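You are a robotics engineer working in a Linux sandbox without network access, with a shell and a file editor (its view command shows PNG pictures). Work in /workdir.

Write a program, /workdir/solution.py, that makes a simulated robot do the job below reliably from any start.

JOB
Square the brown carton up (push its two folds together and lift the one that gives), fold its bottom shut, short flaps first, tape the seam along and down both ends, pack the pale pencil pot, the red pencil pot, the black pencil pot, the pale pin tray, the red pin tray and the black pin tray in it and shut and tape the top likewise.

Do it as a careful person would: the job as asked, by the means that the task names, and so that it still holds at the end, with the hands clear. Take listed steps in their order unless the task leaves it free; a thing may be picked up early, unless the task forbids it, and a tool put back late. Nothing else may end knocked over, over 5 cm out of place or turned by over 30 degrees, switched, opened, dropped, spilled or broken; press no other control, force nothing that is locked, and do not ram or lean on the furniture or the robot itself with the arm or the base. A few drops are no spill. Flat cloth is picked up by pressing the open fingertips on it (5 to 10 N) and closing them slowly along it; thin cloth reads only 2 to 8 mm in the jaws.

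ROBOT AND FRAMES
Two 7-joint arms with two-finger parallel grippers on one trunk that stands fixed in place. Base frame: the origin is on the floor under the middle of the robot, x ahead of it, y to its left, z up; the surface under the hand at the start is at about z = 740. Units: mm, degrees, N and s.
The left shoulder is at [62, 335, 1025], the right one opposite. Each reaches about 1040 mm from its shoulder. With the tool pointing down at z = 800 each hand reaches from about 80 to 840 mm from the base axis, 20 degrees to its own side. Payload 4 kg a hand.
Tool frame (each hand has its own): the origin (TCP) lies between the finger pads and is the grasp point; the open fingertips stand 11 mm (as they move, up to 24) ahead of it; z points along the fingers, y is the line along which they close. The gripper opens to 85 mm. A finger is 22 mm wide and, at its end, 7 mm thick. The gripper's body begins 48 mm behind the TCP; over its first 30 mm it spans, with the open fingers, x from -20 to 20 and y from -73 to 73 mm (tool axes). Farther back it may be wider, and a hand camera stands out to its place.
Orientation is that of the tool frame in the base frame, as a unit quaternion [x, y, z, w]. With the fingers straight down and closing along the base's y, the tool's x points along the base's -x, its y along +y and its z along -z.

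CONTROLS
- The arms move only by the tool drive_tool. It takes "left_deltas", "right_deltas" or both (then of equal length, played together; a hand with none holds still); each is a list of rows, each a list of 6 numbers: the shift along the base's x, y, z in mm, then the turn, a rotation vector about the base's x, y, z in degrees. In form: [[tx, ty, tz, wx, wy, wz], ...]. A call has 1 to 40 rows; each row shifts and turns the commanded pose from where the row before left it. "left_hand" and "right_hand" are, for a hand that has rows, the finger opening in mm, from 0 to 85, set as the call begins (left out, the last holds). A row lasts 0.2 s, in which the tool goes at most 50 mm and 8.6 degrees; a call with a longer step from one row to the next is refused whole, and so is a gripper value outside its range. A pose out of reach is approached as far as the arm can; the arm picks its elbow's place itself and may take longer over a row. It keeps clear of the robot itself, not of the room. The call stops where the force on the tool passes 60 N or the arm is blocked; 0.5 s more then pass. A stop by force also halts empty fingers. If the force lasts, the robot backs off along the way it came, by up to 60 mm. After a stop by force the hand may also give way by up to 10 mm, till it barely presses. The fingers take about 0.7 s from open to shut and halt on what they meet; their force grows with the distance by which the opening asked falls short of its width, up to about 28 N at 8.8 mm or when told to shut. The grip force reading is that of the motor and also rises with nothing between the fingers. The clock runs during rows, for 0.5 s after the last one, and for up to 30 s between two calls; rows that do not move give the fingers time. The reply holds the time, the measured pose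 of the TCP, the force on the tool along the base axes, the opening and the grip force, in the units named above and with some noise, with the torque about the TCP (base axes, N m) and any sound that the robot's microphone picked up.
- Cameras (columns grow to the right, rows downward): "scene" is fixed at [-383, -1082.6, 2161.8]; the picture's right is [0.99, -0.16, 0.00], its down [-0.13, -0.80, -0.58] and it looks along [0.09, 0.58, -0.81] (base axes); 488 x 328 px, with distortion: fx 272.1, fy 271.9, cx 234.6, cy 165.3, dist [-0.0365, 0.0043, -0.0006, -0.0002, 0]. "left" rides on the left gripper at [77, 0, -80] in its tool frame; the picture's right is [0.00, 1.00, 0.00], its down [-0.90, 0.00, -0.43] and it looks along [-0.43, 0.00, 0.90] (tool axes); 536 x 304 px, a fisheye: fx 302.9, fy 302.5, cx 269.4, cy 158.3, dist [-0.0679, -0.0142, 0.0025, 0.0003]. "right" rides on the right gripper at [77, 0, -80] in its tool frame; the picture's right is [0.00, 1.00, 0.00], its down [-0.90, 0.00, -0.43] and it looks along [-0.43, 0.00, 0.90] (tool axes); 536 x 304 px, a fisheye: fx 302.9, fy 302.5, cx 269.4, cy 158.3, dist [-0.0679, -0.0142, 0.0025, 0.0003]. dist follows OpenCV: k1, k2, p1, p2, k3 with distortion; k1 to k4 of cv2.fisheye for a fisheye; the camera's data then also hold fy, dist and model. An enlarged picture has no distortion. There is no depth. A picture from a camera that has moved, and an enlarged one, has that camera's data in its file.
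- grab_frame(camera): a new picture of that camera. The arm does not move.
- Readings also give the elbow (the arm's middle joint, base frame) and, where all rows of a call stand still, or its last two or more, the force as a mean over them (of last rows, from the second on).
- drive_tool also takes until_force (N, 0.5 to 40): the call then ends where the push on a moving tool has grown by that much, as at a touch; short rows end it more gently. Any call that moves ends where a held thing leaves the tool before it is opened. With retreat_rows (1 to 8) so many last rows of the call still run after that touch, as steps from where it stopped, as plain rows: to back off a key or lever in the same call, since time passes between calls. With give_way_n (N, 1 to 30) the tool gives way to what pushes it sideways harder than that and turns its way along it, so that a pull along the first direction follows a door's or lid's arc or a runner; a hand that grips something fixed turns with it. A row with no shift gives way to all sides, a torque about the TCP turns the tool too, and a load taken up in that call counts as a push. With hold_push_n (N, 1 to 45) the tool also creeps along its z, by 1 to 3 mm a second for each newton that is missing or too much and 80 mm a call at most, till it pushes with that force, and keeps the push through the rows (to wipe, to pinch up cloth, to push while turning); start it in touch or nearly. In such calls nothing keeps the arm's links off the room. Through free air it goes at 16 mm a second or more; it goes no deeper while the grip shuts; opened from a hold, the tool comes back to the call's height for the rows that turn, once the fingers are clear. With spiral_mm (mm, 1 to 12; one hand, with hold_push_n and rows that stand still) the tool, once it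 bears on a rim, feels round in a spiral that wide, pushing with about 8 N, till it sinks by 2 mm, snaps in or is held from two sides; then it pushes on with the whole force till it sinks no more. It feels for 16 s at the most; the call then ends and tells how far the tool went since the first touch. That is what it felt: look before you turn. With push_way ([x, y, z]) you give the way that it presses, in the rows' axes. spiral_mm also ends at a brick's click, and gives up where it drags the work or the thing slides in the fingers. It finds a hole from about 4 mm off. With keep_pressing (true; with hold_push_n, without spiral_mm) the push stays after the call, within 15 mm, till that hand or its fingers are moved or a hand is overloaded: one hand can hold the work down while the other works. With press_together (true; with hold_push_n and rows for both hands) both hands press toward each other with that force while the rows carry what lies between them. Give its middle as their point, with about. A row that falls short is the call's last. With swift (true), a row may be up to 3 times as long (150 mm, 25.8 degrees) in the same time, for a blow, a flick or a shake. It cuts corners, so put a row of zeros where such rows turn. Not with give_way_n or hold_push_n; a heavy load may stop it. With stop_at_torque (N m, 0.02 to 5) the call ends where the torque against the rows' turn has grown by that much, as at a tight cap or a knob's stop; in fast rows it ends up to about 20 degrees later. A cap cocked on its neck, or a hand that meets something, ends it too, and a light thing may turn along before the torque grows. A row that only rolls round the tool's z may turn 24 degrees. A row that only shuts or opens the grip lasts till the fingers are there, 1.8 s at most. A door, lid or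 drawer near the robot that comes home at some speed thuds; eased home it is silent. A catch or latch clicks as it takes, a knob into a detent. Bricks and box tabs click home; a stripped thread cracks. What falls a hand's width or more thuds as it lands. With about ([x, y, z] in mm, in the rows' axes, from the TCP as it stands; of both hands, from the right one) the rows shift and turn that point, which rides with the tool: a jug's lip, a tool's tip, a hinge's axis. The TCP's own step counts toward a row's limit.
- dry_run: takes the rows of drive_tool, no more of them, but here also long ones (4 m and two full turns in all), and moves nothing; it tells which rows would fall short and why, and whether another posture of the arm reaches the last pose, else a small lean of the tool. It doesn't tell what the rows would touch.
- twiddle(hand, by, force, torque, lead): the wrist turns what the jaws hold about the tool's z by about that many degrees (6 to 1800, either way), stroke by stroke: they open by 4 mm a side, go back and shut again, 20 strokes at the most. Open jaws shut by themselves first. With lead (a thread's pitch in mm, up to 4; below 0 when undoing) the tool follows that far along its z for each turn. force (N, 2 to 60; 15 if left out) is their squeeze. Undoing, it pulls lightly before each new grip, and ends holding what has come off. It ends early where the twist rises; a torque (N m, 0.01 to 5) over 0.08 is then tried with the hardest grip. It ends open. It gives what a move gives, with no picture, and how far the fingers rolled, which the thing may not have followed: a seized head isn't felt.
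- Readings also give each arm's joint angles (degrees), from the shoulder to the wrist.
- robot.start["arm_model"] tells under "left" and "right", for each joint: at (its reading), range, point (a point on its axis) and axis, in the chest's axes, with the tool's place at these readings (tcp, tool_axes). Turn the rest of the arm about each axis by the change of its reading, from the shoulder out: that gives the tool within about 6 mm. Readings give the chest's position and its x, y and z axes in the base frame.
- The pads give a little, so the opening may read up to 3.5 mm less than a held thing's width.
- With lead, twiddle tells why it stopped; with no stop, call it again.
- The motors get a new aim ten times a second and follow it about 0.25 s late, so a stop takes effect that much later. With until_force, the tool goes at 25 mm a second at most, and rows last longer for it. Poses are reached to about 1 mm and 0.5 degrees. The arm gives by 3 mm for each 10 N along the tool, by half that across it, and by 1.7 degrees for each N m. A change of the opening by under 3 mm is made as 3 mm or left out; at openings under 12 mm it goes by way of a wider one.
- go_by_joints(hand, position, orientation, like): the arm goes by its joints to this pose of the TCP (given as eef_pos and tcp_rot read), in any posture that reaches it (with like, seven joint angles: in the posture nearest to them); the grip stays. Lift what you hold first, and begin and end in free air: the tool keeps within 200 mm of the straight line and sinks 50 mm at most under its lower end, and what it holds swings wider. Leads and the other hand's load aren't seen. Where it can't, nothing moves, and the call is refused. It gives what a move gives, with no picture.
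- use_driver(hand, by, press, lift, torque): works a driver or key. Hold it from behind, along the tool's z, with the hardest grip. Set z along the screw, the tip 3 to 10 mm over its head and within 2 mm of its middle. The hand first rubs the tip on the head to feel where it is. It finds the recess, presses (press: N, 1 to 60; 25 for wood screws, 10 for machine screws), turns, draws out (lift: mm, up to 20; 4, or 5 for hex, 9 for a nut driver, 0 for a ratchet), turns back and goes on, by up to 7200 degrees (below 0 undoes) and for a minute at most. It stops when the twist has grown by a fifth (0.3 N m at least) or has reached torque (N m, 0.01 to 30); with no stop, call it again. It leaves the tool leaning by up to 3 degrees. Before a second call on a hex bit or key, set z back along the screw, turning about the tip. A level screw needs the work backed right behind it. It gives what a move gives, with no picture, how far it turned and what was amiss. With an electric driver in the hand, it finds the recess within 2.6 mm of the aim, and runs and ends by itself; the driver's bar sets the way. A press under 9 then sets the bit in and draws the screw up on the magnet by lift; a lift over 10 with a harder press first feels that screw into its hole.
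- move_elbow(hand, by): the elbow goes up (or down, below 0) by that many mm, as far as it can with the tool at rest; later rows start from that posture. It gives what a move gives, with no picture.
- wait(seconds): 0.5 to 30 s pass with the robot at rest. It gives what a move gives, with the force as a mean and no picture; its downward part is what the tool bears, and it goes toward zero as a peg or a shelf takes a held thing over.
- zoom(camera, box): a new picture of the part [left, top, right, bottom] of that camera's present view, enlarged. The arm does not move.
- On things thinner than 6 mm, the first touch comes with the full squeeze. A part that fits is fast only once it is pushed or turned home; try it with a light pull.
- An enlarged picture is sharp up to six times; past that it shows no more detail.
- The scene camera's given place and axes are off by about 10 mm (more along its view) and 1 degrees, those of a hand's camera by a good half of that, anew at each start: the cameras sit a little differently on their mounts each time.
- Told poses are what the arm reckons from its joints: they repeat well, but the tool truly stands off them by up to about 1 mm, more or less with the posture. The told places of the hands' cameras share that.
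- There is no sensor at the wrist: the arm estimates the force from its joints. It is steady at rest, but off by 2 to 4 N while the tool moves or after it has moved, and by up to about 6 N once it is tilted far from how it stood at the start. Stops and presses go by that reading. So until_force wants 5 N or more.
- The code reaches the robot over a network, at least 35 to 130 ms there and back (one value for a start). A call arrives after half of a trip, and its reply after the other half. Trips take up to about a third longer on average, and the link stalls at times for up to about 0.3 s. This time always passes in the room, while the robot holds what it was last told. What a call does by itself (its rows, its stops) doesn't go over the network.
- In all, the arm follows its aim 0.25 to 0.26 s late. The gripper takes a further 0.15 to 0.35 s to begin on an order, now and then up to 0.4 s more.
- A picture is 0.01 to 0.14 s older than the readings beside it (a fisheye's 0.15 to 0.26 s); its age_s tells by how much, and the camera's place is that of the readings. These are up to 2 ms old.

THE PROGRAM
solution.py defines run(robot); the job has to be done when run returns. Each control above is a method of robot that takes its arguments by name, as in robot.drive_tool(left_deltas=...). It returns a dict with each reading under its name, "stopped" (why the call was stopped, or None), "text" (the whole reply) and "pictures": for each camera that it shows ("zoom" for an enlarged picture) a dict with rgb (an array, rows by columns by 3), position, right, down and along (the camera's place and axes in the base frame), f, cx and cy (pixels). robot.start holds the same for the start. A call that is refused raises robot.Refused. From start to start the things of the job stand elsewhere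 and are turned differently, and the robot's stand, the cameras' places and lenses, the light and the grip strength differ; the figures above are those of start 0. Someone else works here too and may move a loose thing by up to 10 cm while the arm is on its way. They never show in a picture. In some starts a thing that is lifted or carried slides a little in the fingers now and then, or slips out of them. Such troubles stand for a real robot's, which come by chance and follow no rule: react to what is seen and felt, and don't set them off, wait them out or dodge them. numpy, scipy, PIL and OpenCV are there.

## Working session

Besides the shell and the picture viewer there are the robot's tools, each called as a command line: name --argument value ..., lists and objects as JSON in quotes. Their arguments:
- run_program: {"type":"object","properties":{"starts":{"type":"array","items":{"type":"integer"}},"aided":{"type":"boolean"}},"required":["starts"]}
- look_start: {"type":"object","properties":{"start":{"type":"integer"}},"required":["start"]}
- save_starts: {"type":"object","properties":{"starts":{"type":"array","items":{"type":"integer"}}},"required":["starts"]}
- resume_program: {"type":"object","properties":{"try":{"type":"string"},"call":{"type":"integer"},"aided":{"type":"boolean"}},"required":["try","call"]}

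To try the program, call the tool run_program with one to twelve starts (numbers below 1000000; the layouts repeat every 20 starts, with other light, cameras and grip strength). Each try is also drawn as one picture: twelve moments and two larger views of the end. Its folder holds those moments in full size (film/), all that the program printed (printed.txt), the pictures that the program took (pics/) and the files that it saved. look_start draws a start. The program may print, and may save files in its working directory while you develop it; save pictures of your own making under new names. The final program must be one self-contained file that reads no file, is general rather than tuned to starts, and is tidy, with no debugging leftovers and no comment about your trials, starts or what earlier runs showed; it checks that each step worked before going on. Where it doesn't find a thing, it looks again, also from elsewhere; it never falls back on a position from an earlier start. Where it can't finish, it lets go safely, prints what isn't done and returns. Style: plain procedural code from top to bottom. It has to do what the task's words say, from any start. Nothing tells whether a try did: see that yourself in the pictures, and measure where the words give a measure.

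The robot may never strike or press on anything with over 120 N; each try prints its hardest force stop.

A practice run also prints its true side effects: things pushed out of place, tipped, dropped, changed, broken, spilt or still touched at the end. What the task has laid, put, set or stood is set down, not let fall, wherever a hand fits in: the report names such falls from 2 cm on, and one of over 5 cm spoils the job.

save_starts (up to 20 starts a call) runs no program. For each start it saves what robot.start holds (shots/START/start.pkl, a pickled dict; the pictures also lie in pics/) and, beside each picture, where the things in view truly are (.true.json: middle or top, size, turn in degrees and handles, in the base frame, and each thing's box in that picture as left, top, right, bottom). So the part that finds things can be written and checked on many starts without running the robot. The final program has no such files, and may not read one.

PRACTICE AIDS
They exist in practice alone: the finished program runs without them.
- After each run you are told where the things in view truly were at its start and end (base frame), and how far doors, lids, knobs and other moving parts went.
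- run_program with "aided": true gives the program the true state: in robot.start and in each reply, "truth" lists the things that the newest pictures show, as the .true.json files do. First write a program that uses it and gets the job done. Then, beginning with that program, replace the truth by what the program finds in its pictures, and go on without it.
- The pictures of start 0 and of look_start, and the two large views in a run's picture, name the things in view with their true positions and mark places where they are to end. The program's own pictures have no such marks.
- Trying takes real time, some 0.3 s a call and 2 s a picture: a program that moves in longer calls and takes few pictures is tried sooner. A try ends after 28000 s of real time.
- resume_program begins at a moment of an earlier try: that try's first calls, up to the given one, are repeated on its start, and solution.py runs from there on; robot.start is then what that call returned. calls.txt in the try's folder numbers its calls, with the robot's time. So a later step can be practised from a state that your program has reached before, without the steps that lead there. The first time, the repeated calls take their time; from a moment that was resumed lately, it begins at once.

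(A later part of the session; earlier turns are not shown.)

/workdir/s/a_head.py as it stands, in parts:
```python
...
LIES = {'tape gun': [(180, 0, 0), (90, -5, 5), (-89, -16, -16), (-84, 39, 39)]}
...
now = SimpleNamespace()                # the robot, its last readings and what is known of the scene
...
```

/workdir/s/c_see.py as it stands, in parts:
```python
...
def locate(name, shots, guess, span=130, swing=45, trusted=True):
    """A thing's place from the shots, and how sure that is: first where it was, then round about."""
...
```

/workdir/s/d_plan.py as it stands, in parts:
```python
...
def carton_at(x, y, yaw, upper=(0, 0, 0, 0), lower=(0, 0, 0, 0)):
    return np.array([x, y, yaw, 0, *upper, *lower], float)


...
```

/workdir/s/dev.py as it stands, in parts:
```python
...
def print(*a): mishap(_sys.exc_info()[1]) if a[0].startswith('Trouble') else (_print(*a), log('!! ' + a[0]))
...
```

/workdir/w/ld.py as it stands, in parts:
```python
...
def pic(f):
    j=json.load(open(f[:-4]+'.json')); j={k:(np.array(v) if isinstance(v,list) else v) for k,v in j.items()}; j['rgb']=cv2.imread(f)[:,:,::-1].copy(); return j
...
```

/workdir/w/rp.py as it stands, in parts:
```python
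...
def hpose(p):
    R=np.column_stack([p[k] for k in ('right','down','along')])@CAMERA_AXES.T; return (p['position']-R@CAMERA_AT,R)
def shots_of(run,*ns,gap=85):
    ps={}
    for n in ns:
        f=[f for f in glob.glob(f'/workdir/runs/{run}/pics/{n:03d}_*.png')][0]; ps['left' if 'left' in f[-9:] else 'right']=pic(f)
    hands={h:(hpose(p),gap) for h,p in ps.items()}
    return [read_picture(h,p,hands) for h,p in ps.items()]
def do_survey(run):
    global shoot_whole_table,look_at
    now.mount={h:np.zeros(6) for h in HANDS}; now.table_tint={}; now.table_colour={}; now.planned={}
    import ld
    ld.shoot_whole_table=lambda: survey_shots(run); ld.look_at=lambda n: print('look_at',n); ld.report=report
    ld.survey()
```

```bash
cd /workdir && sed -n 176,303p s/d_plan.py && sed -n 466,535p s/d_plan.py; cat w/mk.py; cat s/dev.py; cat w/rp.py
```

```text
def tipping_path(name, goal, leans, flip, quarter):
    """From above a fallen pot or tray, gripped across it, to goal. On the way the hand's lean may change
    so that the side that lay ahead comes on top."""
    def pose(place, lean):
        u = heading(place[2] + 90 * quarter)[0]
        fingers = u * sin(lean) - UP * cos(lean)
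        return shape(name, place)[0].mean(0) - 15 * fingers, tool_axes(fingers, flip * (u * cos(lean) + UP * sin(lean)))
    pick, put = pose(now.places[name], leans[0]), pose(tipped(goal, leans), leans[1])
    back = shifted(pick, -45 * pick[1][:, 2])
    above = shifted(back, UP * (110 + pick[0][2] - back[0][2]))
    return [above, back, pick, back, above, shifted(put, 110 * UP), put]


def width_of(name, quarter):
    """A pot's or tray's width, as it lies, between the fingers of tipping_path."""
    return np.ptp(shape(name, now.places[name])[0] @ heading(now.places[name][2] + 90 * quarter)[1])


def tipped(place, leans):
    """The place of a fallen pot or tray once the hand has changed its lean so, seen from the hand's side."""
    if leans[0] == leans[1]:
        return place
    return np.r_[place[:3], Rotation.from_matrix(spin([0, -90, 0]) @ spin(place[3:])).as_rotvec(degrees=True)]


def item_grip(name):
    """The hand's pose astride a wall of a pot or tray, in a frame under the thing's middle that is turned
    like the carton it will stand in, and that frame's place in the carton: pots in a row at the far wall,
    trays at the near one. Each time its place is found blocked, a thing is given the next."""
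    near, column = divmod((list(ITEMS).index(name) + now.blocked.count(name)) % 6, 3)
    row, toward_middle = np.multiply((44, -4.5) if ITEMS[name] is POT else (31, -12), -1 if near else 1)
    position = np.array([(23, 23, -23)[column], toward_middle, ITEMS[name][2] - 20 + tip_reach(0)])
    floor = (8, 4, 8)[column]
    return (position, tool_axes(-UP, np.array([0, toward_middle, 0]))), np.array([(-64, -4, 64)[column], row, floor])


def item_path(name, quarter, goal=None):
    """From above a pot or tray, gripped by one of its walls, to its place in the carton or to goal on the table."""
    (grip, slot), place, carton = item_grip(name), now.places[name], now.places['upright carton']
    at_table, in_carton = turn(UP, place[2] + 90 * quarter), turn(UP, carton[2])
    pick = np.array([*place[:2], TABLE]) + at_table @ grip[0], at_table @ grip[1]
    if goal is None:
        put = np.array([*carton[:2], TABLE]) + in_carton @ (slot + grip[0]), in_carton @ grip[1]
    else:
        put = shifted(pick, np.r_[goal[:2] - place[:2], 0])
    low, high = 85 * UP, (2 * HALF_HEIGHT + FLAP + 25) * UP
    clear_of_leaflet = shifted(pick, [min(0, put[0][0] + 60 - pick[0][0]), 0, 0])
    path = [shifted(pick, 100 * UP), pick, shifted(pick, low)]
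    if goal is not None:
        return path + [shifted(clear_of_leaflet, low), shifted(put, low), put]
    way = (clear_of_leaflet[0] - [*carton[:2], 0]) * [1, 1, 0]
    if np.linalg.norm(way) > 240:
        beside = shifted(clear_of_leaflet, 240 * unit(way) - way)
        path += [shifted(clear_of_leaflet, low), shifted(beside, low)]
    return path + [shifted(path[-1], high - low), shifted(put, high), put]


# ---------------------------------------------------------------- choosing places and grips

def skin(solids):
    """Points spread over the solids' surfaces."""
    points = []
    for solid in solids:
        if len(solid) == 8:
            edges = solid[[4, 2, 1]] - solid[0]
            grid = block(*[np.linspace(0, 1, min(9, int(np.linalg.norm(edge) / 22) + 2)) for edge in edges])
            solid = solid[0] + grid[(grid % 1 == 0).any(1)] @ edges
        points.append(solid)
    return np.vstack(points)


def hand_skin(poses, gap):
    points = skin(hand_blocks(gap))
    return np.vstack([points @ rotation.T + position for position, rotation in poses])


def obstacles(places):
    """The bounding planes of each solid of these things."""
    return [np.unique(ConvexHull(solid).equations.round(3), axis=0) for solid in solids_of(places)]


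def clearance(points, planes):
    return min((points @ plane[:, :3].T + plane[:, 3]).max(1).min() for plane in planes)


def crowding(points, planes, room):
    """A cost that is 0 with room to spare and leaps at a touch."""
    clear = clearance(points, planes)
    return (4 * max(0, 1 - clear / room)) ** 2 + 50 * (clear < 1)


def stretch(hand, poses):
    """A cost for poses that bring the wrist too near the shoulder or too far from it."""
    spans = [np.linalg.norm(position - WRIST * rotation[:, 2] - SHOULDER[hand]) for position, rotation in poses]
    return (max(0, 285 - min(spans), max(spans) - 700) / 10) ** 2


def overhang(points, axis=None):
    """How far the points reach past the table's edge."""
    return (points[..., :2] @ now.table_edges[:, :2].T + now.table_edges[:, 2]).max(axis)


def cheapest(options, preference, *costs):
    """The option with the least sum of its preference and costs, and that sum. Cheap costs come first."""
    queue = sorted((preference(option), 0, i) for i, option in enumerate(options))
    while queue[0][1] < len(costs):
        total, counted, i = queue.pop(0)
        insort(queue, (total + costs[counted](options[i]), counted + 1, i))
    return options[queue[0][2]], queue[0][0]


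def between(first, second, count=5):
    return np.linspace(first, second, count)


def apart(first, second):
    return np.linalg.norm([*(first - second)[:2], 2 * ((first[2] - second[2] + 180) % 360 - 180)])


def sliding(name, goal):
    """A cost for coming too near other things while sliding to goal."""
    place, planes = now.places[name], obstacles(others(name))
    room = min(12, clearance(skin(shape(name, place)), planes)) - 2
    return max(0, room - clearance(skin([s for p in between(place, goal, 9) for s in shape(name, p)]), planes)) ** 2


    return cheapest([goal for yaw in (-90, -80, -70, -60) for goal in [o for o in options if o[2] == yaw][:4]],
                    footing, lambda goal: least_strain('right', taping_path(goal_name, goal)) / 3, carrying)[0]


def open_place(name, room):
    """A place within both hands' reach for a pot or tray, with that much room round it if there is any."""
    planes = obstacles(others(name))

    def footing(goal):
        body = skin(shape(name, goal))
        return crowding(body, planes, room) + max(0, overhang(body) + 40) ** 2
    goals = [np.r_[x, y, now.places[name][2:]] for x in range(280, 561, 20) for y in range(-140, 201, 20)]
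    return cheapest(goals, lambda goal: np.linalg.norm(goal[:2] - [420, 0]) / 60, footing)[0]


def tipping_choice(name):
    """The hand and the path's values that do best to give a fallen pot or tray a quarter turn, and their cost.
    Where it stands, or lies too close to something for that, it is only moved, to where it can be turned."""
    def path(option):
        return tipping_path(name, *option[1:])

    def preference(option):
        width, leans = width_of(name, option[4]), option[2]
        return (leans[0] == leans[1]) * (30 + abs(leans[0]) / 25 + 8 * (width > 75)) + stretch(option[0], path(option))

    def next_grip(goal):
        return crowding(hand_skin(tipping_path(name, goal, (-20, -20), 1, 0)[-2:], 70), planes, 20) - abs(goal[2]) / 60
    planes, place = obstacles(others(name)), open_place(name, 110)
    goals = [np.r_[place[:2], yaw, place[3:]] for yaw in range(-180, 180, 30)] * (len(place) > 3)
    options = [(hand, goal, (lean, lean), flip, quarter) for hand, goal, lean, flip, quarter
               in product(HANDS, sorted(goals, key=next_grip)[:3] or [place], (0, 25, -25, 45, -45), (1, -1), (0, 1))]
    options += [(hand, goal, leans, flip, 0) for hand, goal, (leans, flip)
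                in product(HANDS, goals, (((-20, 70), 1), ((-45, 45), 1), ((-45, 45), -1)))]
    return cheapest(options, preference,
                    lambda option: crowding(hand_skin(path(option), min(85, width_of(name, option[4]) + 18)), planes, 15),
                    lambda option: least_strain(option[0], path(option)))


def packing_choice(name):
    """The hand and the wall to grip that do best for a pot or tray, and their cost. Where no hand reaches both
    the thing and the carton, the choice also holds a place where the left hand leaves it for the right."""
    planes = obstacles(others(name))
    quarters = range(4) if ITEMS[name] is POT else (1, 3)

    def choice(hands, goal):
        return cheapest([(hand, quarter, goal) for hand in hands for quarter in quarters],
                        lambda option: stretch(option[0], item_path(name, *option[1:])),
                        lambda option: crowding(hand_skin(item_path(name, *option[1:])[:3], 24), planes, 8),
                        lambda option: least_strain(option[0], item_path(name, *option[1:])))
    direct = choice(HANDS, None)
    if direct[1] < 10:
        return direct
    relay = choice(['left'], open_place(name, 50))
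    return relay if relay[1] + 6 < direct[1] else direct


def hemmed_in(name):
    """Whether a standing pot or tray has to be moved aside before a hand gets at one of its walls."""
    cost = packing_choice(name)[1]
    return cost > 45 and tipping_choice(name)[1] < cost + 10
import sys,glob,re,os
# [SNAP=fn,fn] mk.py LAST            : from the start up to step LAST
# mk.py LAST RUN FIRST  : resume from the state that RUN saved before step FIRST
src=''.join(open(f'/workdir/s/{f}.py').read() for f in ('a_head','b_move','c_see','d_plan','e_job','dev'))
last=int(sys.argv[1]); state='';first=0
if len(sys.argv)>2:
    d=glob.glob(f'/workdir/runs/{sys.argv[2]}*')[0]; first=int(sys.argv[3]); t,state=open(f'{d}/state{first:02d}.txt').read().split('\n')
    print(d,'time',t); L=open(d+'/calls.txt').read().splitlines()
    print('\n'.join(l[:110] for l in L if re.search(r'\b%s\b'%re.escape(t),l[:40])))
snap=[s for s in os.environ.get('SNAP','').split(',') if s]
open('/workdir/solution.py','w').write(src+f'\nSTATE={state!r}\nFIRST={os.environ.get("FIRST",first)}\nLAST={last}\nSNAP={snap!r}\nMISHAPS={os.environ.get("MISHAPS",4)}\nPATCH={os.environ.get("PATCH","")!r}\n')
compile(open('/workdir/solution.py').read(),'s','exec')


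import pickle, base64, traceback, time as _time, zlib
np.set_printoptions(precision=1, suppress=True, linewidth=200)
def log(s): open('log.txt', 'a').write(s + '\n')
def truths():
    return {t['name'].replace('brown carton ', '').replace('brown carton', 'carton'): t for t in getattr(now, 'truth', [])}
def report(name, place, sure, shots, solids=None):
    T = truths(); s = ''
    if name in ITEMS or name == 'tape gun':
        t = T.get('red tape gun' if name == 'tape gun' else name)
        if t: per = 90 if 'pot' in name else 360 if 'gun' in name else 180; s = 'err %s' % np.r_[place[:2] - t['centre'][:2], (place[2] - t['yaw'] + per / 2) % per - per / 2]
    elif name in SQUARED:
        ws = [np.array(T[w]['centre']) for w in ('left wall', 'right wall') if w in T]
        if len(ws) == 2: s = 'err %s' % (carton_frame(name, place)[0] - (ws[0] + ws[1]) / 2)
        s += ' ' + ' '.join(f"{n.replace(' flap','').replace('bottom','B').replace('top','T').replace(' wall','W').replace(' ','')[0]}{n.split()[1][0]}={v['now']:.0f}" for n, v in sorted(T.items(), key=lambda e: e[0].split()[1:2]) if 'now' in v and n not in ('back wall', 'right wall'))
    elif name == 'grip' and 'red tape gun' in T:
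        t = T['red tape gun']; p, R = pose_of('right'); g = now.grip[0] + place[:3], spin(place[3:]) @ now.grip[1]; Rg = R @ g[1].T; pg = p - Rg @ g[0]
        s = 'true centre %s handle %s' % (Rg.T @ (t['centre'] - pg), Rg.T @ (t['handles'][0] - pg) - [-93.4, -17, 0])
    elif place is None:
        s = 'F %s %s' % (force_on('left'), force_on('right'))
        N = {t['name']: t for t in now.last.get('truth', [])}
        if name == 'roll' and 'red tape gun' in N and 'brown carton' in N:
            g, c = N['red tape gun'], N['brown carton']; u = top_of(carton())[1]; u = heading(c['yaw'])[0] * np.sign(heading(c['yaw'])[0] @ u)
            d = np.subtract(g['centre'], g['handles'][0]); pitch = np.degrees(np.arctan2(-d[2], d @ u)) + np.degrees(np.arctan2(17, 93.4))
            r = g['centre'] + 141.5 * (u * cos(pitch) - UP * sin(pitch)) - 50.5 * (u * sin(pitch) + UP * cos(pitch)) - np.array(c['centre'])
            s += ' roller u %.1f z %.1f pitch %.1f' % (r @ u, r[2] - 48, pitch)
    log('  %.0f %s %s %.2f %s' % (now.last['time'], name, '' if place is None else place.round().astype(int) if len(place) > 6 else place, sure, s))
    if shots:
        now.count += 1; ims = []
        for shot in shots:
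            im = np.ascontiguousarray(shot.picture['rgb'][:, :, ::-1]); so = solids or shape(name, place)
            w, n = outline(so, shot)
            for q in project(shot, w @ np.vstack(so)): cv2.circle(im, tuple(q.round().astype(int).tolist()), 0, (0, 255, 255), -1)
            ims.append(im)
        cv2.imwrite('v%03d_%s.png' % (now.count, name.replace(' ', '_')), np.hstack(ims))
        pickle.dump((name, place, [(s.hand, s.picture, s.hands) for s in shots], now.mount, now.table_colour, now.truth), open('v%03d.pkl' % now.count, 'wb'))
def shoot(hand):
    r = now.robot.grab_frame(camera=hand)
    if now.truth_time != now.last['time']: now.truth, now.truth_time = [], now.last['time']
    now.truth = now.truth + r.get('truth', [])
    hands = {h: (pose_of(h), gap_of(h)) for h in HANDS}
    shot = read_picture(hand, r['pictures'][hand], hands)
    return shot
KEEP = ('blocked', 'untidy', 'fallen', 'mount', 'table_colour', 'table_tint', 'places', 'table_edges', 'gun_home', 'gun_parking', 'held', 'holder', 'taken_at', 'grip', 'load', 'planned', 'packing_place', 'lie')
def run(robot):
    begin(robot); now.scene = SNAP and robot.grab_frame(camera="scene")["pictures"]["scene"]; now.count = 0; now.truth = []; now.truth_time = -1
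    if STATE: now.__dict__.update(pickle.loads(zlib.decompress(base64.b64decode(STATE))))
    exec(PATCH)
    for i, (what, step) in list(enumerate(STEPS))[FIRST:LAST]:
        now.step = i; t0 = _time.process_time(); log('%d %s t %.1f' % (i, what, now.last['time']))
        try:
            if not attempt(what, step): _print('GAVE UP at', i, what); return
        except Exception:
            mishap(_sys.exc_info()[1], True); return
        open('state%02d.txt' % (i + 1), 'w').write('%s\n%s' % (now.last['time'], base64.b64encode(zlib.compress(pickle.dumps({k: getattr(now, k) for k in KEEP if hasattr(now, k)}))).decode()))
    if LAST > 17: withdraw(); _print('DONE', now.last['time'])
import sys as _sys
class Enough(Exception): pass
def mishap(trouble, last=False):
    if trouble is None: return
    tb = traceback.extract_tb(_sys.exc_info()[2]); now.mishaps = getattr(now, 'mishaps', 0) + 1
    s = ' '.join(['%.0f' % now.last['time'], '>'.join('%s:%d' % (f.name, f.lineno) for f in tb[1:] if f.name not in ('attempt', '<lambda>')), str(trouble)[:110], *[l[:150] for l in now.last['text'].split('\n') if 'reach' in l or 'heard' in l]])
    _print(s); log('!! ' + s)
    if now.mishaps >= MISHAPS and not last: raise Enough()
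_print = print
def print(*a): mishap(_sys.exc_info()[1]) if a[0].startswith('Trouble') else (_print(*a), log('!! ' + a[0]))
JOINTS = True
_command = command
DROPS = {}
def inject(control, arguments):
    """Practice only: open the fingers in mid carry, to rehearse the recovery."""
    f = _sys._getframe(3); key = now.holder + '_deltas' if now.held else None
    if control != 'drive_tool' or key not in arguments or f.f_code.co_name not in ('carry_gun', 'shift_item') or len(arguments[key]) < 10 or 'until_force' in arguments: return
    if not hasattr(now, 'rng'): now.rng = np.random.default_rng(int(abs(now.robot.start['left_eef_pos'][0] * 1000 + now.robot.start['right_eef_pos'][1] * 10)) + int(now.robot.start['pictures'].get('scene', {'rgb': np.zeros(1)})['rgb'].sum()))
    tag = now.step; ps = DROPS.get(tag, [])
    if not ps or getattr(now, 'seen_take', None) is now.taken_at: return
    now.seen_take = now.taken_at; p = ps.pop(0)
    if now.rng.random() > p: return
    rows = arguments[key]; gun = now.held == 'tape gun'
    k = int(now.rng.integers(4, min(len(rows) - 2, 30))) if gun else int(now.rng.integers(2, max(3, len(rows) - 5)) if now.rng.random() < 0.5 else now.rng.integers(max(2, len(rows) - 14), len(rows) - 2))
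    _command(control, **{key: rows[:k]}); at = pose_of(now.holder)[0]
    _command(control, **{key: (rows[k:] + [[0] * 6] * 5)[:4], now.holder + '_hand': round(gap_of(now.holder) + 14)})
    _command(control, **{key: [[0] * 6] * 7, now.holder + '_hand': 0})
    log('  INJECT %s row %d of %d at %s' % (now.held, k, len(rows), at.round()))
    return 'left the tool'
def command(control, **arguments):
    if DROPS and (stopped := inject(control, arguments)): return stopped
    try: stopped = _command(control, **arguments)
    except now.robot.Refused as e:
        open('trace.txt', 'a').write('%.1f REFUSED %s %s %s\n' % (now.last['time'], arguments.get('hand'), np.round(arguments.get('like', 0)), str(e)[:60])); raise
    f = _sys._getframe(1)
    while f.f_code.co_name in ('move', 'set_fingers', 'roll', 'command', 'travel', 'descend', 'press', 'change_posture', '<genexpr>'): f = f.f_back
    T = {t['name'].replace('brown carton ', '').replace('brown carton', 'carton'): t for t in now.last.get('truth', [])}
    s = '%.1f %s:%d' % (now.last['time'], f.f_code.co_name, f.f_lineno - f.f_code.co_firstlineno)
    for h in HANDS:
        if h + '_deltas' in arguments or arguments.get('hand') == h or stopped: s += ' %s%s F%s g%.0f' % (h[0].upper(), pose_of(h)[0].round().astype(int), force_on(h).round().astype(int), gap_of(h)) + (' J%s E%s' % (np.round(now.last[h + '_joint angles']).astype(int), np.round(now.last[h + '_elbow']).astype(int)) if JOINTS else '')
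    s += ' |' + ' '.join(f"{n.split()[0][0]}{n.split()[1][0]}={v['now']:.0f}" for n, v in sorted(T.items(), key=lambda e: e[0].split()[1:2]) if 'now' in v and n not in ('back wall', 'right wall'))
    for n in ('carton', now.held and now.held.replace('tape gun', 'red tape gun')):
        if n in T: s += ' %s y%.0f t%.0f' % (np.round(T[n]['centre']).astype(int), T[n]['yaw'], T[n]['tilt'])
    s += ''.join(' ' + l for l in now.last['text'].split('\n') if l.startswith('heard')) + (' STOP ' + stopped[:60] if stopped else '')
    open('trace.txt', 'a').write(' '.join(s.split()) + '\n')
    if f.f_code.co_name in SNAP:
        X = next((np.r_[p[:2], 860] for n, p in now.places.items() if 'carton' in n)); p = now.scene
        d = X - p['position']; x, y, z = d @ p['right'], d @ p['down'], d @ p['along']; u, v = p['cx'] + p['f'] * x / z, p['cy'] + p['f'] * y / z; h = 260 * p['f'] / np.linalg.norm(d)
        r = now.robot.zoom(camera='scene', box=[int(u - h), int(v - h), int(u + h), int(v + h)])
        cv2.imwrite('z%06.1f.png' % now.last['time'], r['pictures']['zoom']['rgb'][:, :, ::-1])
    return stopped
from ld import *
def report(*a): pass
def hpose(p):
    R=np.column_stack([p[k] for k in ('right','down','along')])@CAMERA_AXES.T; return (p['position']-R@CAMERA_AT,R)
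def shots_of(run,*ns,gap=85):
    ps={}
    for n in ns:
        f=[f for f in glob.glob(f'/workdir/runs/{run}/pics/{n:03d}_*.png')][0]; ps['left' if 'left' in f[-9:] else 'right']=pic(f)
    hands={h:(hpose(p),gap) for h,p in ps.items()}
    return [read_picture(h,p,hands) for h,p in ps.items()]
def do_survey(run):
    global shoot_whole_table,look_at
    now.mount={h:np.zeros(6) for h in HANDS}; now.table_tint={}; now.table_colour={}; now.planned={}
    import ld
    ld.shoot_whole_table=lambda: survey_shots(run); ld.look_at=lambda n: print('look_at',n); ld.report=report
    ld.survey()
```

```bash
cd /workdir && grep -n "def descend" -A14 s/b_move.py; grep -n "def hand_blocks" -A16 s/*.py | cut -c1-170; grep -n "^def shape" -A32 s/*.py | cut -c1-170; grep -n "^def solids_of" -A10 s/*.py | cut -c1-170; sed -n 50,117p s/e_job.py; cat w/ld.py
```

```text
176:def descend(ways, step=5):
177-    """Move on to where nothing should be in the way."""
178-    if move(ways, step=step, rest=1, touch=8):
179-        raise Failed('something is in the way of the fingers')
180-
181-
182-def set_fingers(hand, gap):
183-    move({hand: [now.aim[hand]]}, {hand: gap}, rest=6, give=20)
184-
185-
186-def raised(hand, pose, height):
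187-    """The pose lifted to the height, and drawn toward the shoulder where the arm would not reach it there."""
188-    if pose[0][2] >= height:
189-        return pose
190-    pose = shifted(pose, UP * (height - pose[0][2]))
s/a_head.py:127:def hand_blocks(gap):
s/a_head.py-128-    """The hand's bulk in the tool frame: fingers, body, camera and wrist."""
s/a_head.py-129-    tip, inner = tip_reach(gap), gap / 2
s/a_head.py-130-    blocks = []
s/a_head.py-131-    for s in (-1, 1):
s/a_head.py-132-        blocks += [block((-11, 11), (s * inner, s * (inner + 8)), (tip - 24, tip)),
s/a_head.py-133-                   block((-14, 14), (s * inner, s * (inner + 15)), (tip - 40, tip - 24)),
s/a_head.py-134-                   block((-20, 20), (s * inner, s * min(73, inner + 36)), (tip - 56, tip - 40)),
s/a_head.py-135-                   block((-20, 20), (0, s * min(73, inner + 62)), (-85, tip - 56))]
s/a_head.py-136-    return blocks + [block((-36, 36), (-36, 36), (-135, -75)), block((-56, 99), (-18, 18), (-124, -86)),
s/a_head.py-137-                     block((-40, 78), (-47, 47), (-160, -135)), block((-44, 44), (-44, 44), (-330, -160))]
s/c_see.py:32:def shape(name, place):
s/c_see.py-33-    if name in ITEMS:
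s/c_see.py-34-        length, width, height = ITEMS[name]
s/c_see.py-35-        solids = [block((-length / 2, length / 2), (-width / 2, width / 2), (0, height))]
s/c_see.py-36-    elif name == 'flat carton':
s/c_see.py-37-        solids = [block((-190, 190), (-46, 46), (0, 9)), block((-187, 187), (-129, 129), (0, 9))]
s/c_see.py-38-    elif name == 'tape gun':
s/c_see.py-39-        solids = [drum(*HUB[:2], 54, (5, 53)), block((-153, -23), (-28, -6), (15, 43)),
s/c_see.py-40-                  drum(*ROLLER[:2], 12, (4, 54))]
s/c_see.py-41-    elif name == 'leaflet':
s/c_see.py-42-        solids = [np.vstack([block((-210, 210), (-97, 97), (0,)), block((-210, 210), (48,), (265,))])]
s/c_see.py-43-    else:
s/c_see.py-44-        return carton_shape(name, place)
s/c_see.py-45-    if len(place) > 3:
s/c_see.py-46-        solids = [(solid - np.vstack(solids)[:, 2].mean() * UP) @ spin(place[3:]).T for solid in solids]
s/c_see.py-47-        solids = [solid - np.vstack(solids)[:, 2].min() * UP for solid in solids]
s/c_see.py-48-    return [solid @ turn(UP, place[2]).T + [*place[:2], TABLE] for solid in solids]
s/c_see.py-49-
s/c_see.py-50-
s/c_see.py-51-def solids_of(places):
s/c_see.py-52-    return [solid for thing in places.items() for solid in shape(*thing)]
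s/c_see.py-53-
s/c_see.py-54-
s/c_see.py-55-def others(*names):
s/c_see.py-56-    return {name: place for name, place in now.places.items() if name not in names}
s/c_see.py-57-
s/c_see.py-58-
s/c_see.py-59-def carton():
s/c_see.py-60-    """The name that the carton goes by, as it now lies or stands."""
s/c_see.py-61-    return next(name for name in now.places if 'carton' in name)
s/c_see.py-62-
s/c_see.py-63-
s/c_see.py-64-# ---------------------------------------------------------------- pictures
s/c_see.py:51:def solids_of(places):
s/c_see.py-52-    return [solid for thing in places.items() for solid in shape(*thing)]
s/c_see.py-53-
s/c_see.py-54-
s/c_see.py-55-def others(*names):
s/c_see.py-56-    return {name: place for name, place in now.places.items() if name not in names}
s/c_see.py-57-
s/c_see.py-58-
s/c_see.py-59-def carton():
s/c_see.py-60-    """The name that the carton goes by, as it now lies or stands."""
s/c_see.py-61-    return next(name for name in now.places if 'carton' in name)


def views_of(name, place, offsets):
    """Views of a thing; offsets are outward, away from the robot, and up. Each hand looks at the carton from
    its own side, while the nearer hand alone looks at a small thing, more from above."""
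    u, v = heading(place[2] if name in SQUARED else -90)
    hands = [HANDS[int(place[1] < -50)]] if name in LIES else HANDS
    middle = np.array([*place[:2], TABLE + 60])
    return {hand: [view_pose(middle + SIDE[hand] * (out - 190 * (name in LIES)) * u + away * v + up * UP, middle - 25 * v, -v)
                   for out, away, up in offsets] for hand in hands}


def glance(name, hands, tolerance=12):
    """Whether the hands, as they stand, see the thing still in its place. Its place is brought up to date."""
    expected, shots = now.places[name], [shoot(hand) for hand in hands]
    place, sure = locate(name, shots, expected, 130, 90 if name in ITEMS else 45)
    report(name, place, sure, shots)
    if sure >= SURE:
        now.places[name] = place
    return sure >= GLIMPSED and apart(place, expected) < tolerance


def check_still(name, hands):
    """A last look before the fingers touch the standing carton. Returns its top and its axes."""
    expected = now.places[name]
    if not glance(name, hands):
        raise Failed(f'the {name} is no longer where it was')
    moved = apart(now.places[name], expected) > 4
    now.places[name] = np.r_[(now.places[name] if moved else expected)[:3], expected[3:]]
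    return top_of(name)


def look_for(guesses, offset=(210, -30, 400)):
    """Find a thing afresh by the best of the guesses at its name and place. If need be look from further places,
    at the whole table, and once more at the likeliest spot."""
    def rank(name, place, sure):
        """The taped carton looks much the same whichever way up it is, but for where the tape is."""
        return sure + (0.3 * taped_ends(name, place, now.shots).mean() if tumbled and place[4:].max() > 60 else 0)
    tumbled, around, likeliest = len(set(SQUARED) & set(dict(guesses))) > 1, [(130, -110, 520), (280, 40, 460)], (0, None)
    first = [(110, -70, 400), (270, 0, 380)] if guesses[0][0] == now.lost else [offset]
    for offsets, span, needed in ((first, 130, 0.72), (around, 280, 0.72), (None, 600, 0.72), (around, 90, SURE)):
        if needed == SURE:
            guesses = [(name, np.r_[likeliest[1][:3], guess[3:]]) for name, guess in guesses]
        views, found = offsets and views_of(*guesses[0], offsets), []
        for hand in set(HANDS) - set(views or HANDS):
            stand_by(hand)
        now.shots = shoot_from(views) if views else shoot_whole_table()
        for name, guess in guesses:
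            found.append((name, *locate(name, now.shots, guess, span, 180 if name in LIES else 45)))
            report(*found[-1], now.shots)
            if name in LIES and found[-1][2] > 0.92:
                break
        if tumbled:
            best = max(found, key=lambda entry: entry[2])[:2]
            found += [(name, *locate(name, now.shots, in_room_of(best, name, guess), 20, 6)) for name, guess in guesses]
        name, place, sure = max(found, key=lambda entry: rank(*entry))
        report(name, place, sure, [])
        if sure >= (0.4 if name == 'leaflet' else needed + 0.08 * (name == now.lost and name in ITEMS)):
            now.places = others(*dict(guesses)) | {name: place}
            return name
        likeliest = max((sure + (0 if views else 0.15), place), likeliest, key=lambda entry: entry[0])
    raise NotFound(f'the {name} is not to be found')


def look_at(name):
    place = now.places[name]
    lies = [np.r_[place[:3], lie] for lie in [()] + LIES.get(name, [])]
    look_for([(name, guess) for guess in [place] + lies[len(place) == 3:] * (name in LIES)])
import pickle,sys,glob
src=''.join(open(f'/workdir/s/{f}.py').read() for f in ('a_head','b_move','c_see','d_plan','e_job'))
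exec(compile(src,'s','exec'))
np.set_printoptions(precision=2,suppress=True,linewidth=200)
now.table_tint={}; now.held=now.lost=None; now.blocked=[]; now.untidy=False; now.fallen=set()
def load(p):
    now.table_tint={}
    name,place,sh,now.mount,now.table_colour,now.truth=pickle.load(open(glob.glob('/workdir/runs/'+p+'.pkl')[0],'rb'))
    return name,place,[read_picture(*s) for s in sh]
import zlib,base64,time
read_arms(pickle.load(open('/workdir/shots/3/start.pkl','rb')))
def state(run,k):
    t,s=open(glob.glob(f'/workdir/runs/{run}*/state{k:02d}.txt')[0]).read().split('\n'); now.__dict__.update(pickle.loads(zlib.decompress(base64.b64decode(s))))
import json,os
def pic(f):
    j=json.load(open(f[:-4]+'.json')); j={k:(np.array(v) if isinstance(v,list) else v) for k,v in j.items()}; j['rgb']=cv2.imread(f)[:,:,::-1].copy(); return j
def survey_shots(run):
    d=f'/workdir/runs/{run}/pics/'; fs=[f for f in sorted(glob.glob(d+'*.png')) if '/000_' not in f and 'scene' not in f][:8]; ps=[(f[-8:-4]=='left' and 'left' or 'right',pic(f)) for f in fs]; out=[]
    def pose(p):
        R=np.column_stack([p[k] for k in ('right','down','along')])@CAMERA_AXES.T; return (p['position']-R@CAMERA_AT,R),85
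    for i in range(0,8,2):
        hands={h:pose(p) for h,p in ps[i:i+2]}; out+=[read_picture(h,p,hands) for h,p in ps[i:i+2]]
    return out
def true_leaflet(layout):
    for run in sorted(glob.glob('/workdir/runs/0[78]*')):
        if int(run.split('start')[1])%20!=layout: continue
        for f in sorted(glob.glob(run+'/v*.pkl'))[:14]:
            for t in pickle.load(open(f,'rb'))[5]:
                if t['name']=='leaflet': return np.r_[t['centre'][:2],t['yaw']],t['size']
```

```bash
cd /workdir && ls runs/102_start140/film; python3 - <<'E'
import cv2,glob,numpy as np
fs=sorted(glob.glob('runs/102_start140/film/*.png'))
print([ (f,cv2.imread(f).shape) for f in fs][-5:])
a=[cv2.imread(f'runs/102_start140/pics/{n}.png') for n in ('332_right','334_right','338_right','324_left')]
cv2.imwrite('w/c4.png',cv2.resize(np.vstack([np.hstack(a[:2]),np.hstack(a[2:])]),None,fx=1.4,fy=1.4))
E
```

```text
00_0s.png
01_50s.png
02_92s.png
03_138s.png
04_215s.png
05_275s.png
06_385s.png
07_501s.png
08_701s.png
09_878s.png
10_1163s.png
11_1243s.png
[('runs/102_start140/film/07_501s.png', (400, 640, 3)), ('runs/102_start140/film/08_701s.png', (400, 640, 3)), ('runs/102_start140/film/09_878s.png', (400, 640, 3)), ('runs/102_start140/film/10_1163s.png', (400, 640, 3)), ('runs/102_start140/film/11_1243s.png', (400, 640, 3))]
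```

View /workdir/runs/102_start140/film.png

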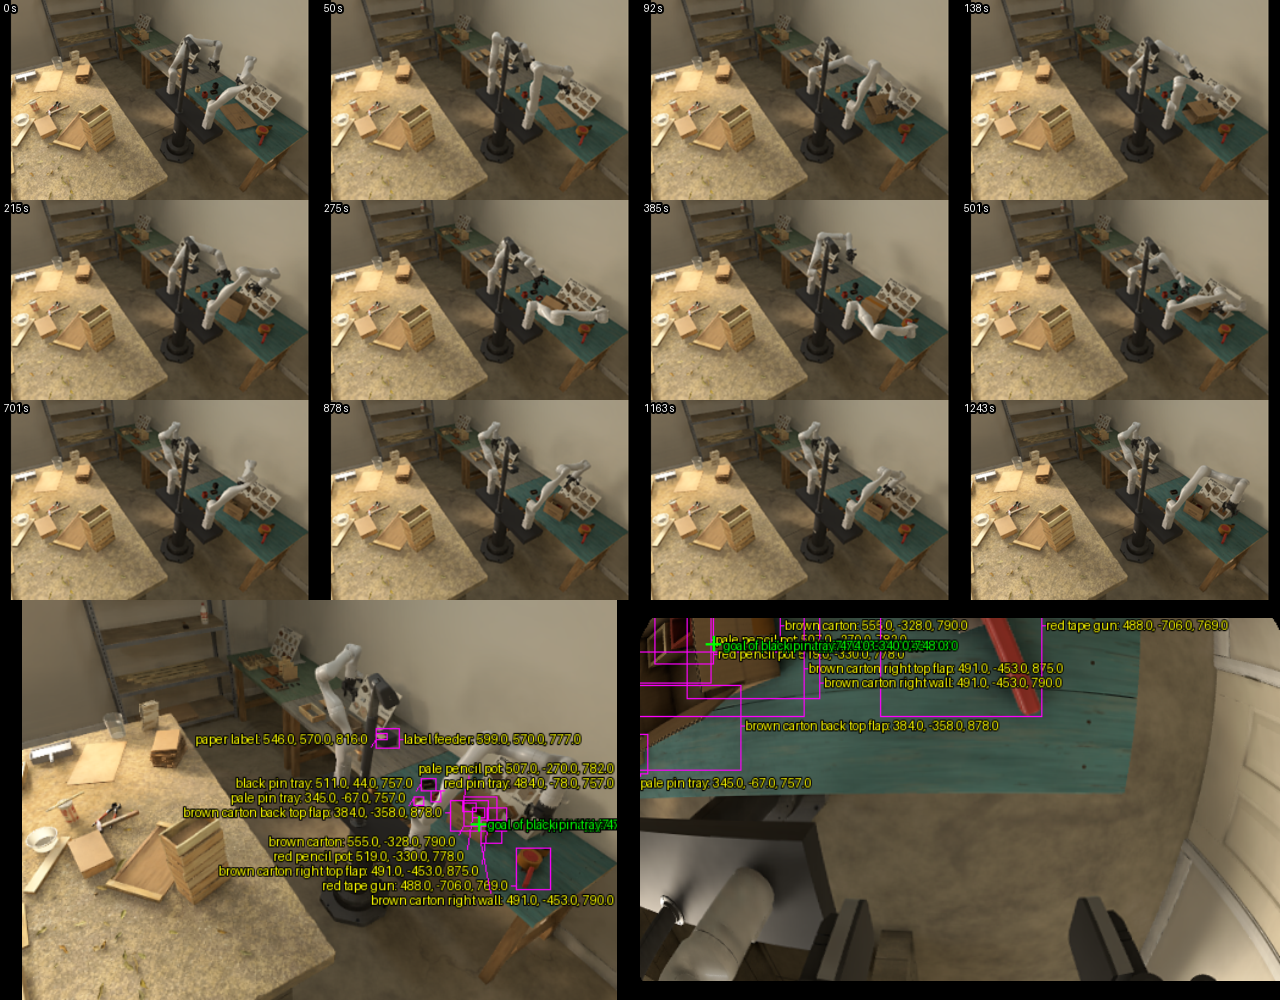

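```bash
cd /workdir/w && cat > t140.py <<'E'
from rp import *
import ld
run='102_start140'
do_survey(run)
print({k:v.round() for k,v in now.places.items()})
P=dict(now.places)
now.places={k:v for k,v in P.items() if k in ('leaflet','pale pin tray','red pin tray','black pin tray')}
now.places['tape gun']=np.array([488,-706,23.])
g=np.r_[474,-340,-81,0,0,0,0,0,0,0,0.]
print(carton_at(474,-340,-81))
sh=shots_of(run,355,356)
c,s=locate('upright carton',sh,carton_at(474,-340,-81,(0,0,-15,-15),(90,90,90,90)),130,45); print(c,s)
now.places['upright carton']=c
n='black pencil pot'
sh=shots_of(run,338)
for lie in LIES[n]:
    print(lie, locate(n,sh,np.r_[614,-239,112,lie],130,180))
pickle.dump(dict(now.__dict__),open('st140.pkl','wb'))
print(hpose(pic('/workdir/runs/102_start140/pics/338_right.png')))
E
OMP_NUM_THREADS=1 python3 t140.py; sed -n 350,379p ../s/e_job.py; sed -n 411,468p ../s/d_plan.py; grep -n "LIES\b.*=\|ON_SIDE *=\|ON_SIDE," ../s/a_head.py
```

```text
{'flat carton': array([ 452., -386., -105.]), 'tape gun': array([ 448., -703.,   24.]), 'leaflet': array([ 757., -371.,  -92.]), 'pale pencil pot': array([358., 174.,  55.]), 'red pencil pot': array([358.,  44., -17.]), 'black pencil pot': array([602., 116.,  -4.]), 'pale pin tray': array([346., -68.,  81.]), 'red pin tray': array([485., -78.,  10.]), 'black pin tray': array([511.,  44., -16.])}
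[ 474. -340.  -81.    0.    0.    0.    0.    0.    0.    0.    0.    0.]
[ 474.56 -341.81  -81.12   -0.26    0.07    1.36  -12.24  -17.7    90.01   90.     89.99   90.  ] 0.9039145907473309
(0, 90, 0) (array([ 612.95, -238.02,  112.46,   -0.01,   90.  ,   -0.01]), np.float64(0.9875))
(array([ 622.66, -256.58,  893.56]), array([[ 0.37, -0.92, -0.14],
       [-0.86, -0.39,  0.31],
       [-0.34,  0.  , -0.94]]))


def carry(goal_name, goal):
    """Take the carton between both hands to goal."""
    def paths():
        ends = name, now.places[name], goal_name, goal
        return {hand: carrying_path(hand, *ends, styles[hand]) for hand in HANDS}

    def approach():
        planes = obstacles(others(name))
        styles.update({hand: carrying_style(hand, name, now.places[name], goal_name, goal, planes)[0] for hand in HANDS})
        return {hand: [shifted(path[0], 130 * UP)] + path for hand, path in paths().items()}
    name, styles = carton(), {}
    come_near(name, approach, SPREAD)
    descend({hand: path[:1] for hand, path in paths().items()})
    may_tumble = goal_name != name and now.places[name][4:].max() > 60
    now.outcomes = attitudes(goal) if may_tumble else [(goal_name, goal), (name, now.places[name])]
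    pressed, *legs, released = [{hand: [path[i]] for hand, path in paths().items()} for i in range(1, 12)]
    free = squeeze()
    move(pressed, step=6, rest=2, give=12)
    for leg in legs:
        report('carry', None, squeeze() - free, [])
        if squeeze() - free < 2.5:
            raise Failed('the carton is not fast between the hands')
        move(leg, step=5 if leg is legs[-1] else 18, swing=5, give=np.inf)
    move(released, step=6, give=12)
    if look_for(now.outcomes) != goal_name or apart(now.places[goal_name], goal) > 60:
        raise Failed('the carton has not come along')




def carrying_style(hand, name, place, goal_name, goal, planes):
    """How the hand best leans and rolls to take the carton to goal, and the cost of that."""
    def path(style):
        return carrying_path(hand, name, place, goal_name, goal, style)
    return cheapest(STYLES, lambda style: (58 - style[0]) / 10 + stretch(hand, path(style)),
                    lambda style: crowding(hand_skin(path(style), SPREAD), planes + [TABLE_TOP], 12),
                    lambda style: least_strain(hand, path(style)[1::3] + path(style)[-1:]) / 2)


def carton_at(x, y, yaw, upper=(0, 0, 0, 0), lower=(0, 0, 0, 0)):
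    return np.array([x, y, yaw, 0, *upper, *lower], float)


def resting_place(goal):
    """Where the carton lies on its side on its way to standing upright at goal."""
    return carton_at(*goal[:2] + 35 * heading(goal[2])[1][:2], goal[2], lower=goal[8:])


def taping_reach(place):
    """The cost of taping there: at the left end the right wrist lies far across, near the mast and the left arm."""
    u, v = heading(place[2])
    wrist = place[:2] - (460 * u + 190 * v)[:2]
    room_at_mast = 11 + 0.55 * wrist[0] - 0.4 * wrist[1] - 1.6 * place[2]
    return ((max(0, 140 - room_at_mast) / 9) ** 2 + (max(0, wrist[1] - 80) / 45) ** 2
            + ((place[0] - 450) / 110) ** 2 + ((place[1] + 300) / 150) ** 2 + ((place[2] + 73) / 20) ** 2)


def work_place(name, goal_name):
    """Where to stand the carton: free all round, fit for taping, and where the hands can take it."""
    place, things = now.places[name], others(name)
    planes, leaflet = obstacles(things), obstacles({'leaflet': things['leaflet']})
    gun_home = obstacles({'tape gun': now.gun_home})
    gun_hand = hand_skin([on_lying_gun(now.gun_home, gun_grip(0))], 45)
    upright = goal_name == 'upright carton'

    def footing(goal):
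        body = skin(shape(goal_name, goal))
        above = skin([block((-190, 190), (-170, 170), (75, 200))]) @ turn(UP, goal[2]).T + carton_frame(goal_name, goal)[0]
        cost = taping_reach(goal) + crowding(body, planes, 50 if upright else 25) + crowding(above, leaflet, 15)
        cost += stretch('left', [shifted(pose, 40 * UP) for pose in steadying_poses(goal_name, goal)])
        if upright:
            cost += crowding(skin(shape('lying carton', resting_place(goal))), planes, 15)
            leeway = np.r_[18 * unit(goal[:2] - now.gun_home[:2]), 0]
            cost += crowding(body + leeway, gun_home, 16) + crowding(gun_hand - leeway, obstacles({goal_name: goal}), 12)
        return cost + max(0, overhang(body) + 20) ** 2

    def carrying(goal):
        stops = [(name, place)] + [('lying carton', resting_place(goal))] * upright + [(goal_name, goal)]
        return sum(carrying_style(hand, *first, *second, planes)[1]
                   for first, second in zip(stops, stops[1:]) for hand in HANDS) / 2
    options = [carton_at(*p, lower=(90 * upright,) * 4)
               for p in product(range(340, 601, 20), range(-420, -59, 20), (-90, -80, -70, -60))]
    options = sorted(sorted(options, key=taping_reach)[:600], key=footing)
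    return cheapest([goal for yaw in (-90, -80, -70, -60) for goal in [o for o in options if o[2] == yaw][:4]],
                    footing, lambda goal: least_strain('right', taping_path(goal_name, goal)) / 3, carrying)[0]

48:ON_SIDE, ON_LONG_SIDE, UPSIDE_DOWN = (0, 90, 0), (90, 0, 0), (0, 180, 0)
49:LIES = {'tape gun': [(180, 0, 0), (90, -5, 5), (-89, -16, -16), (-84, 39, 39)]}
```

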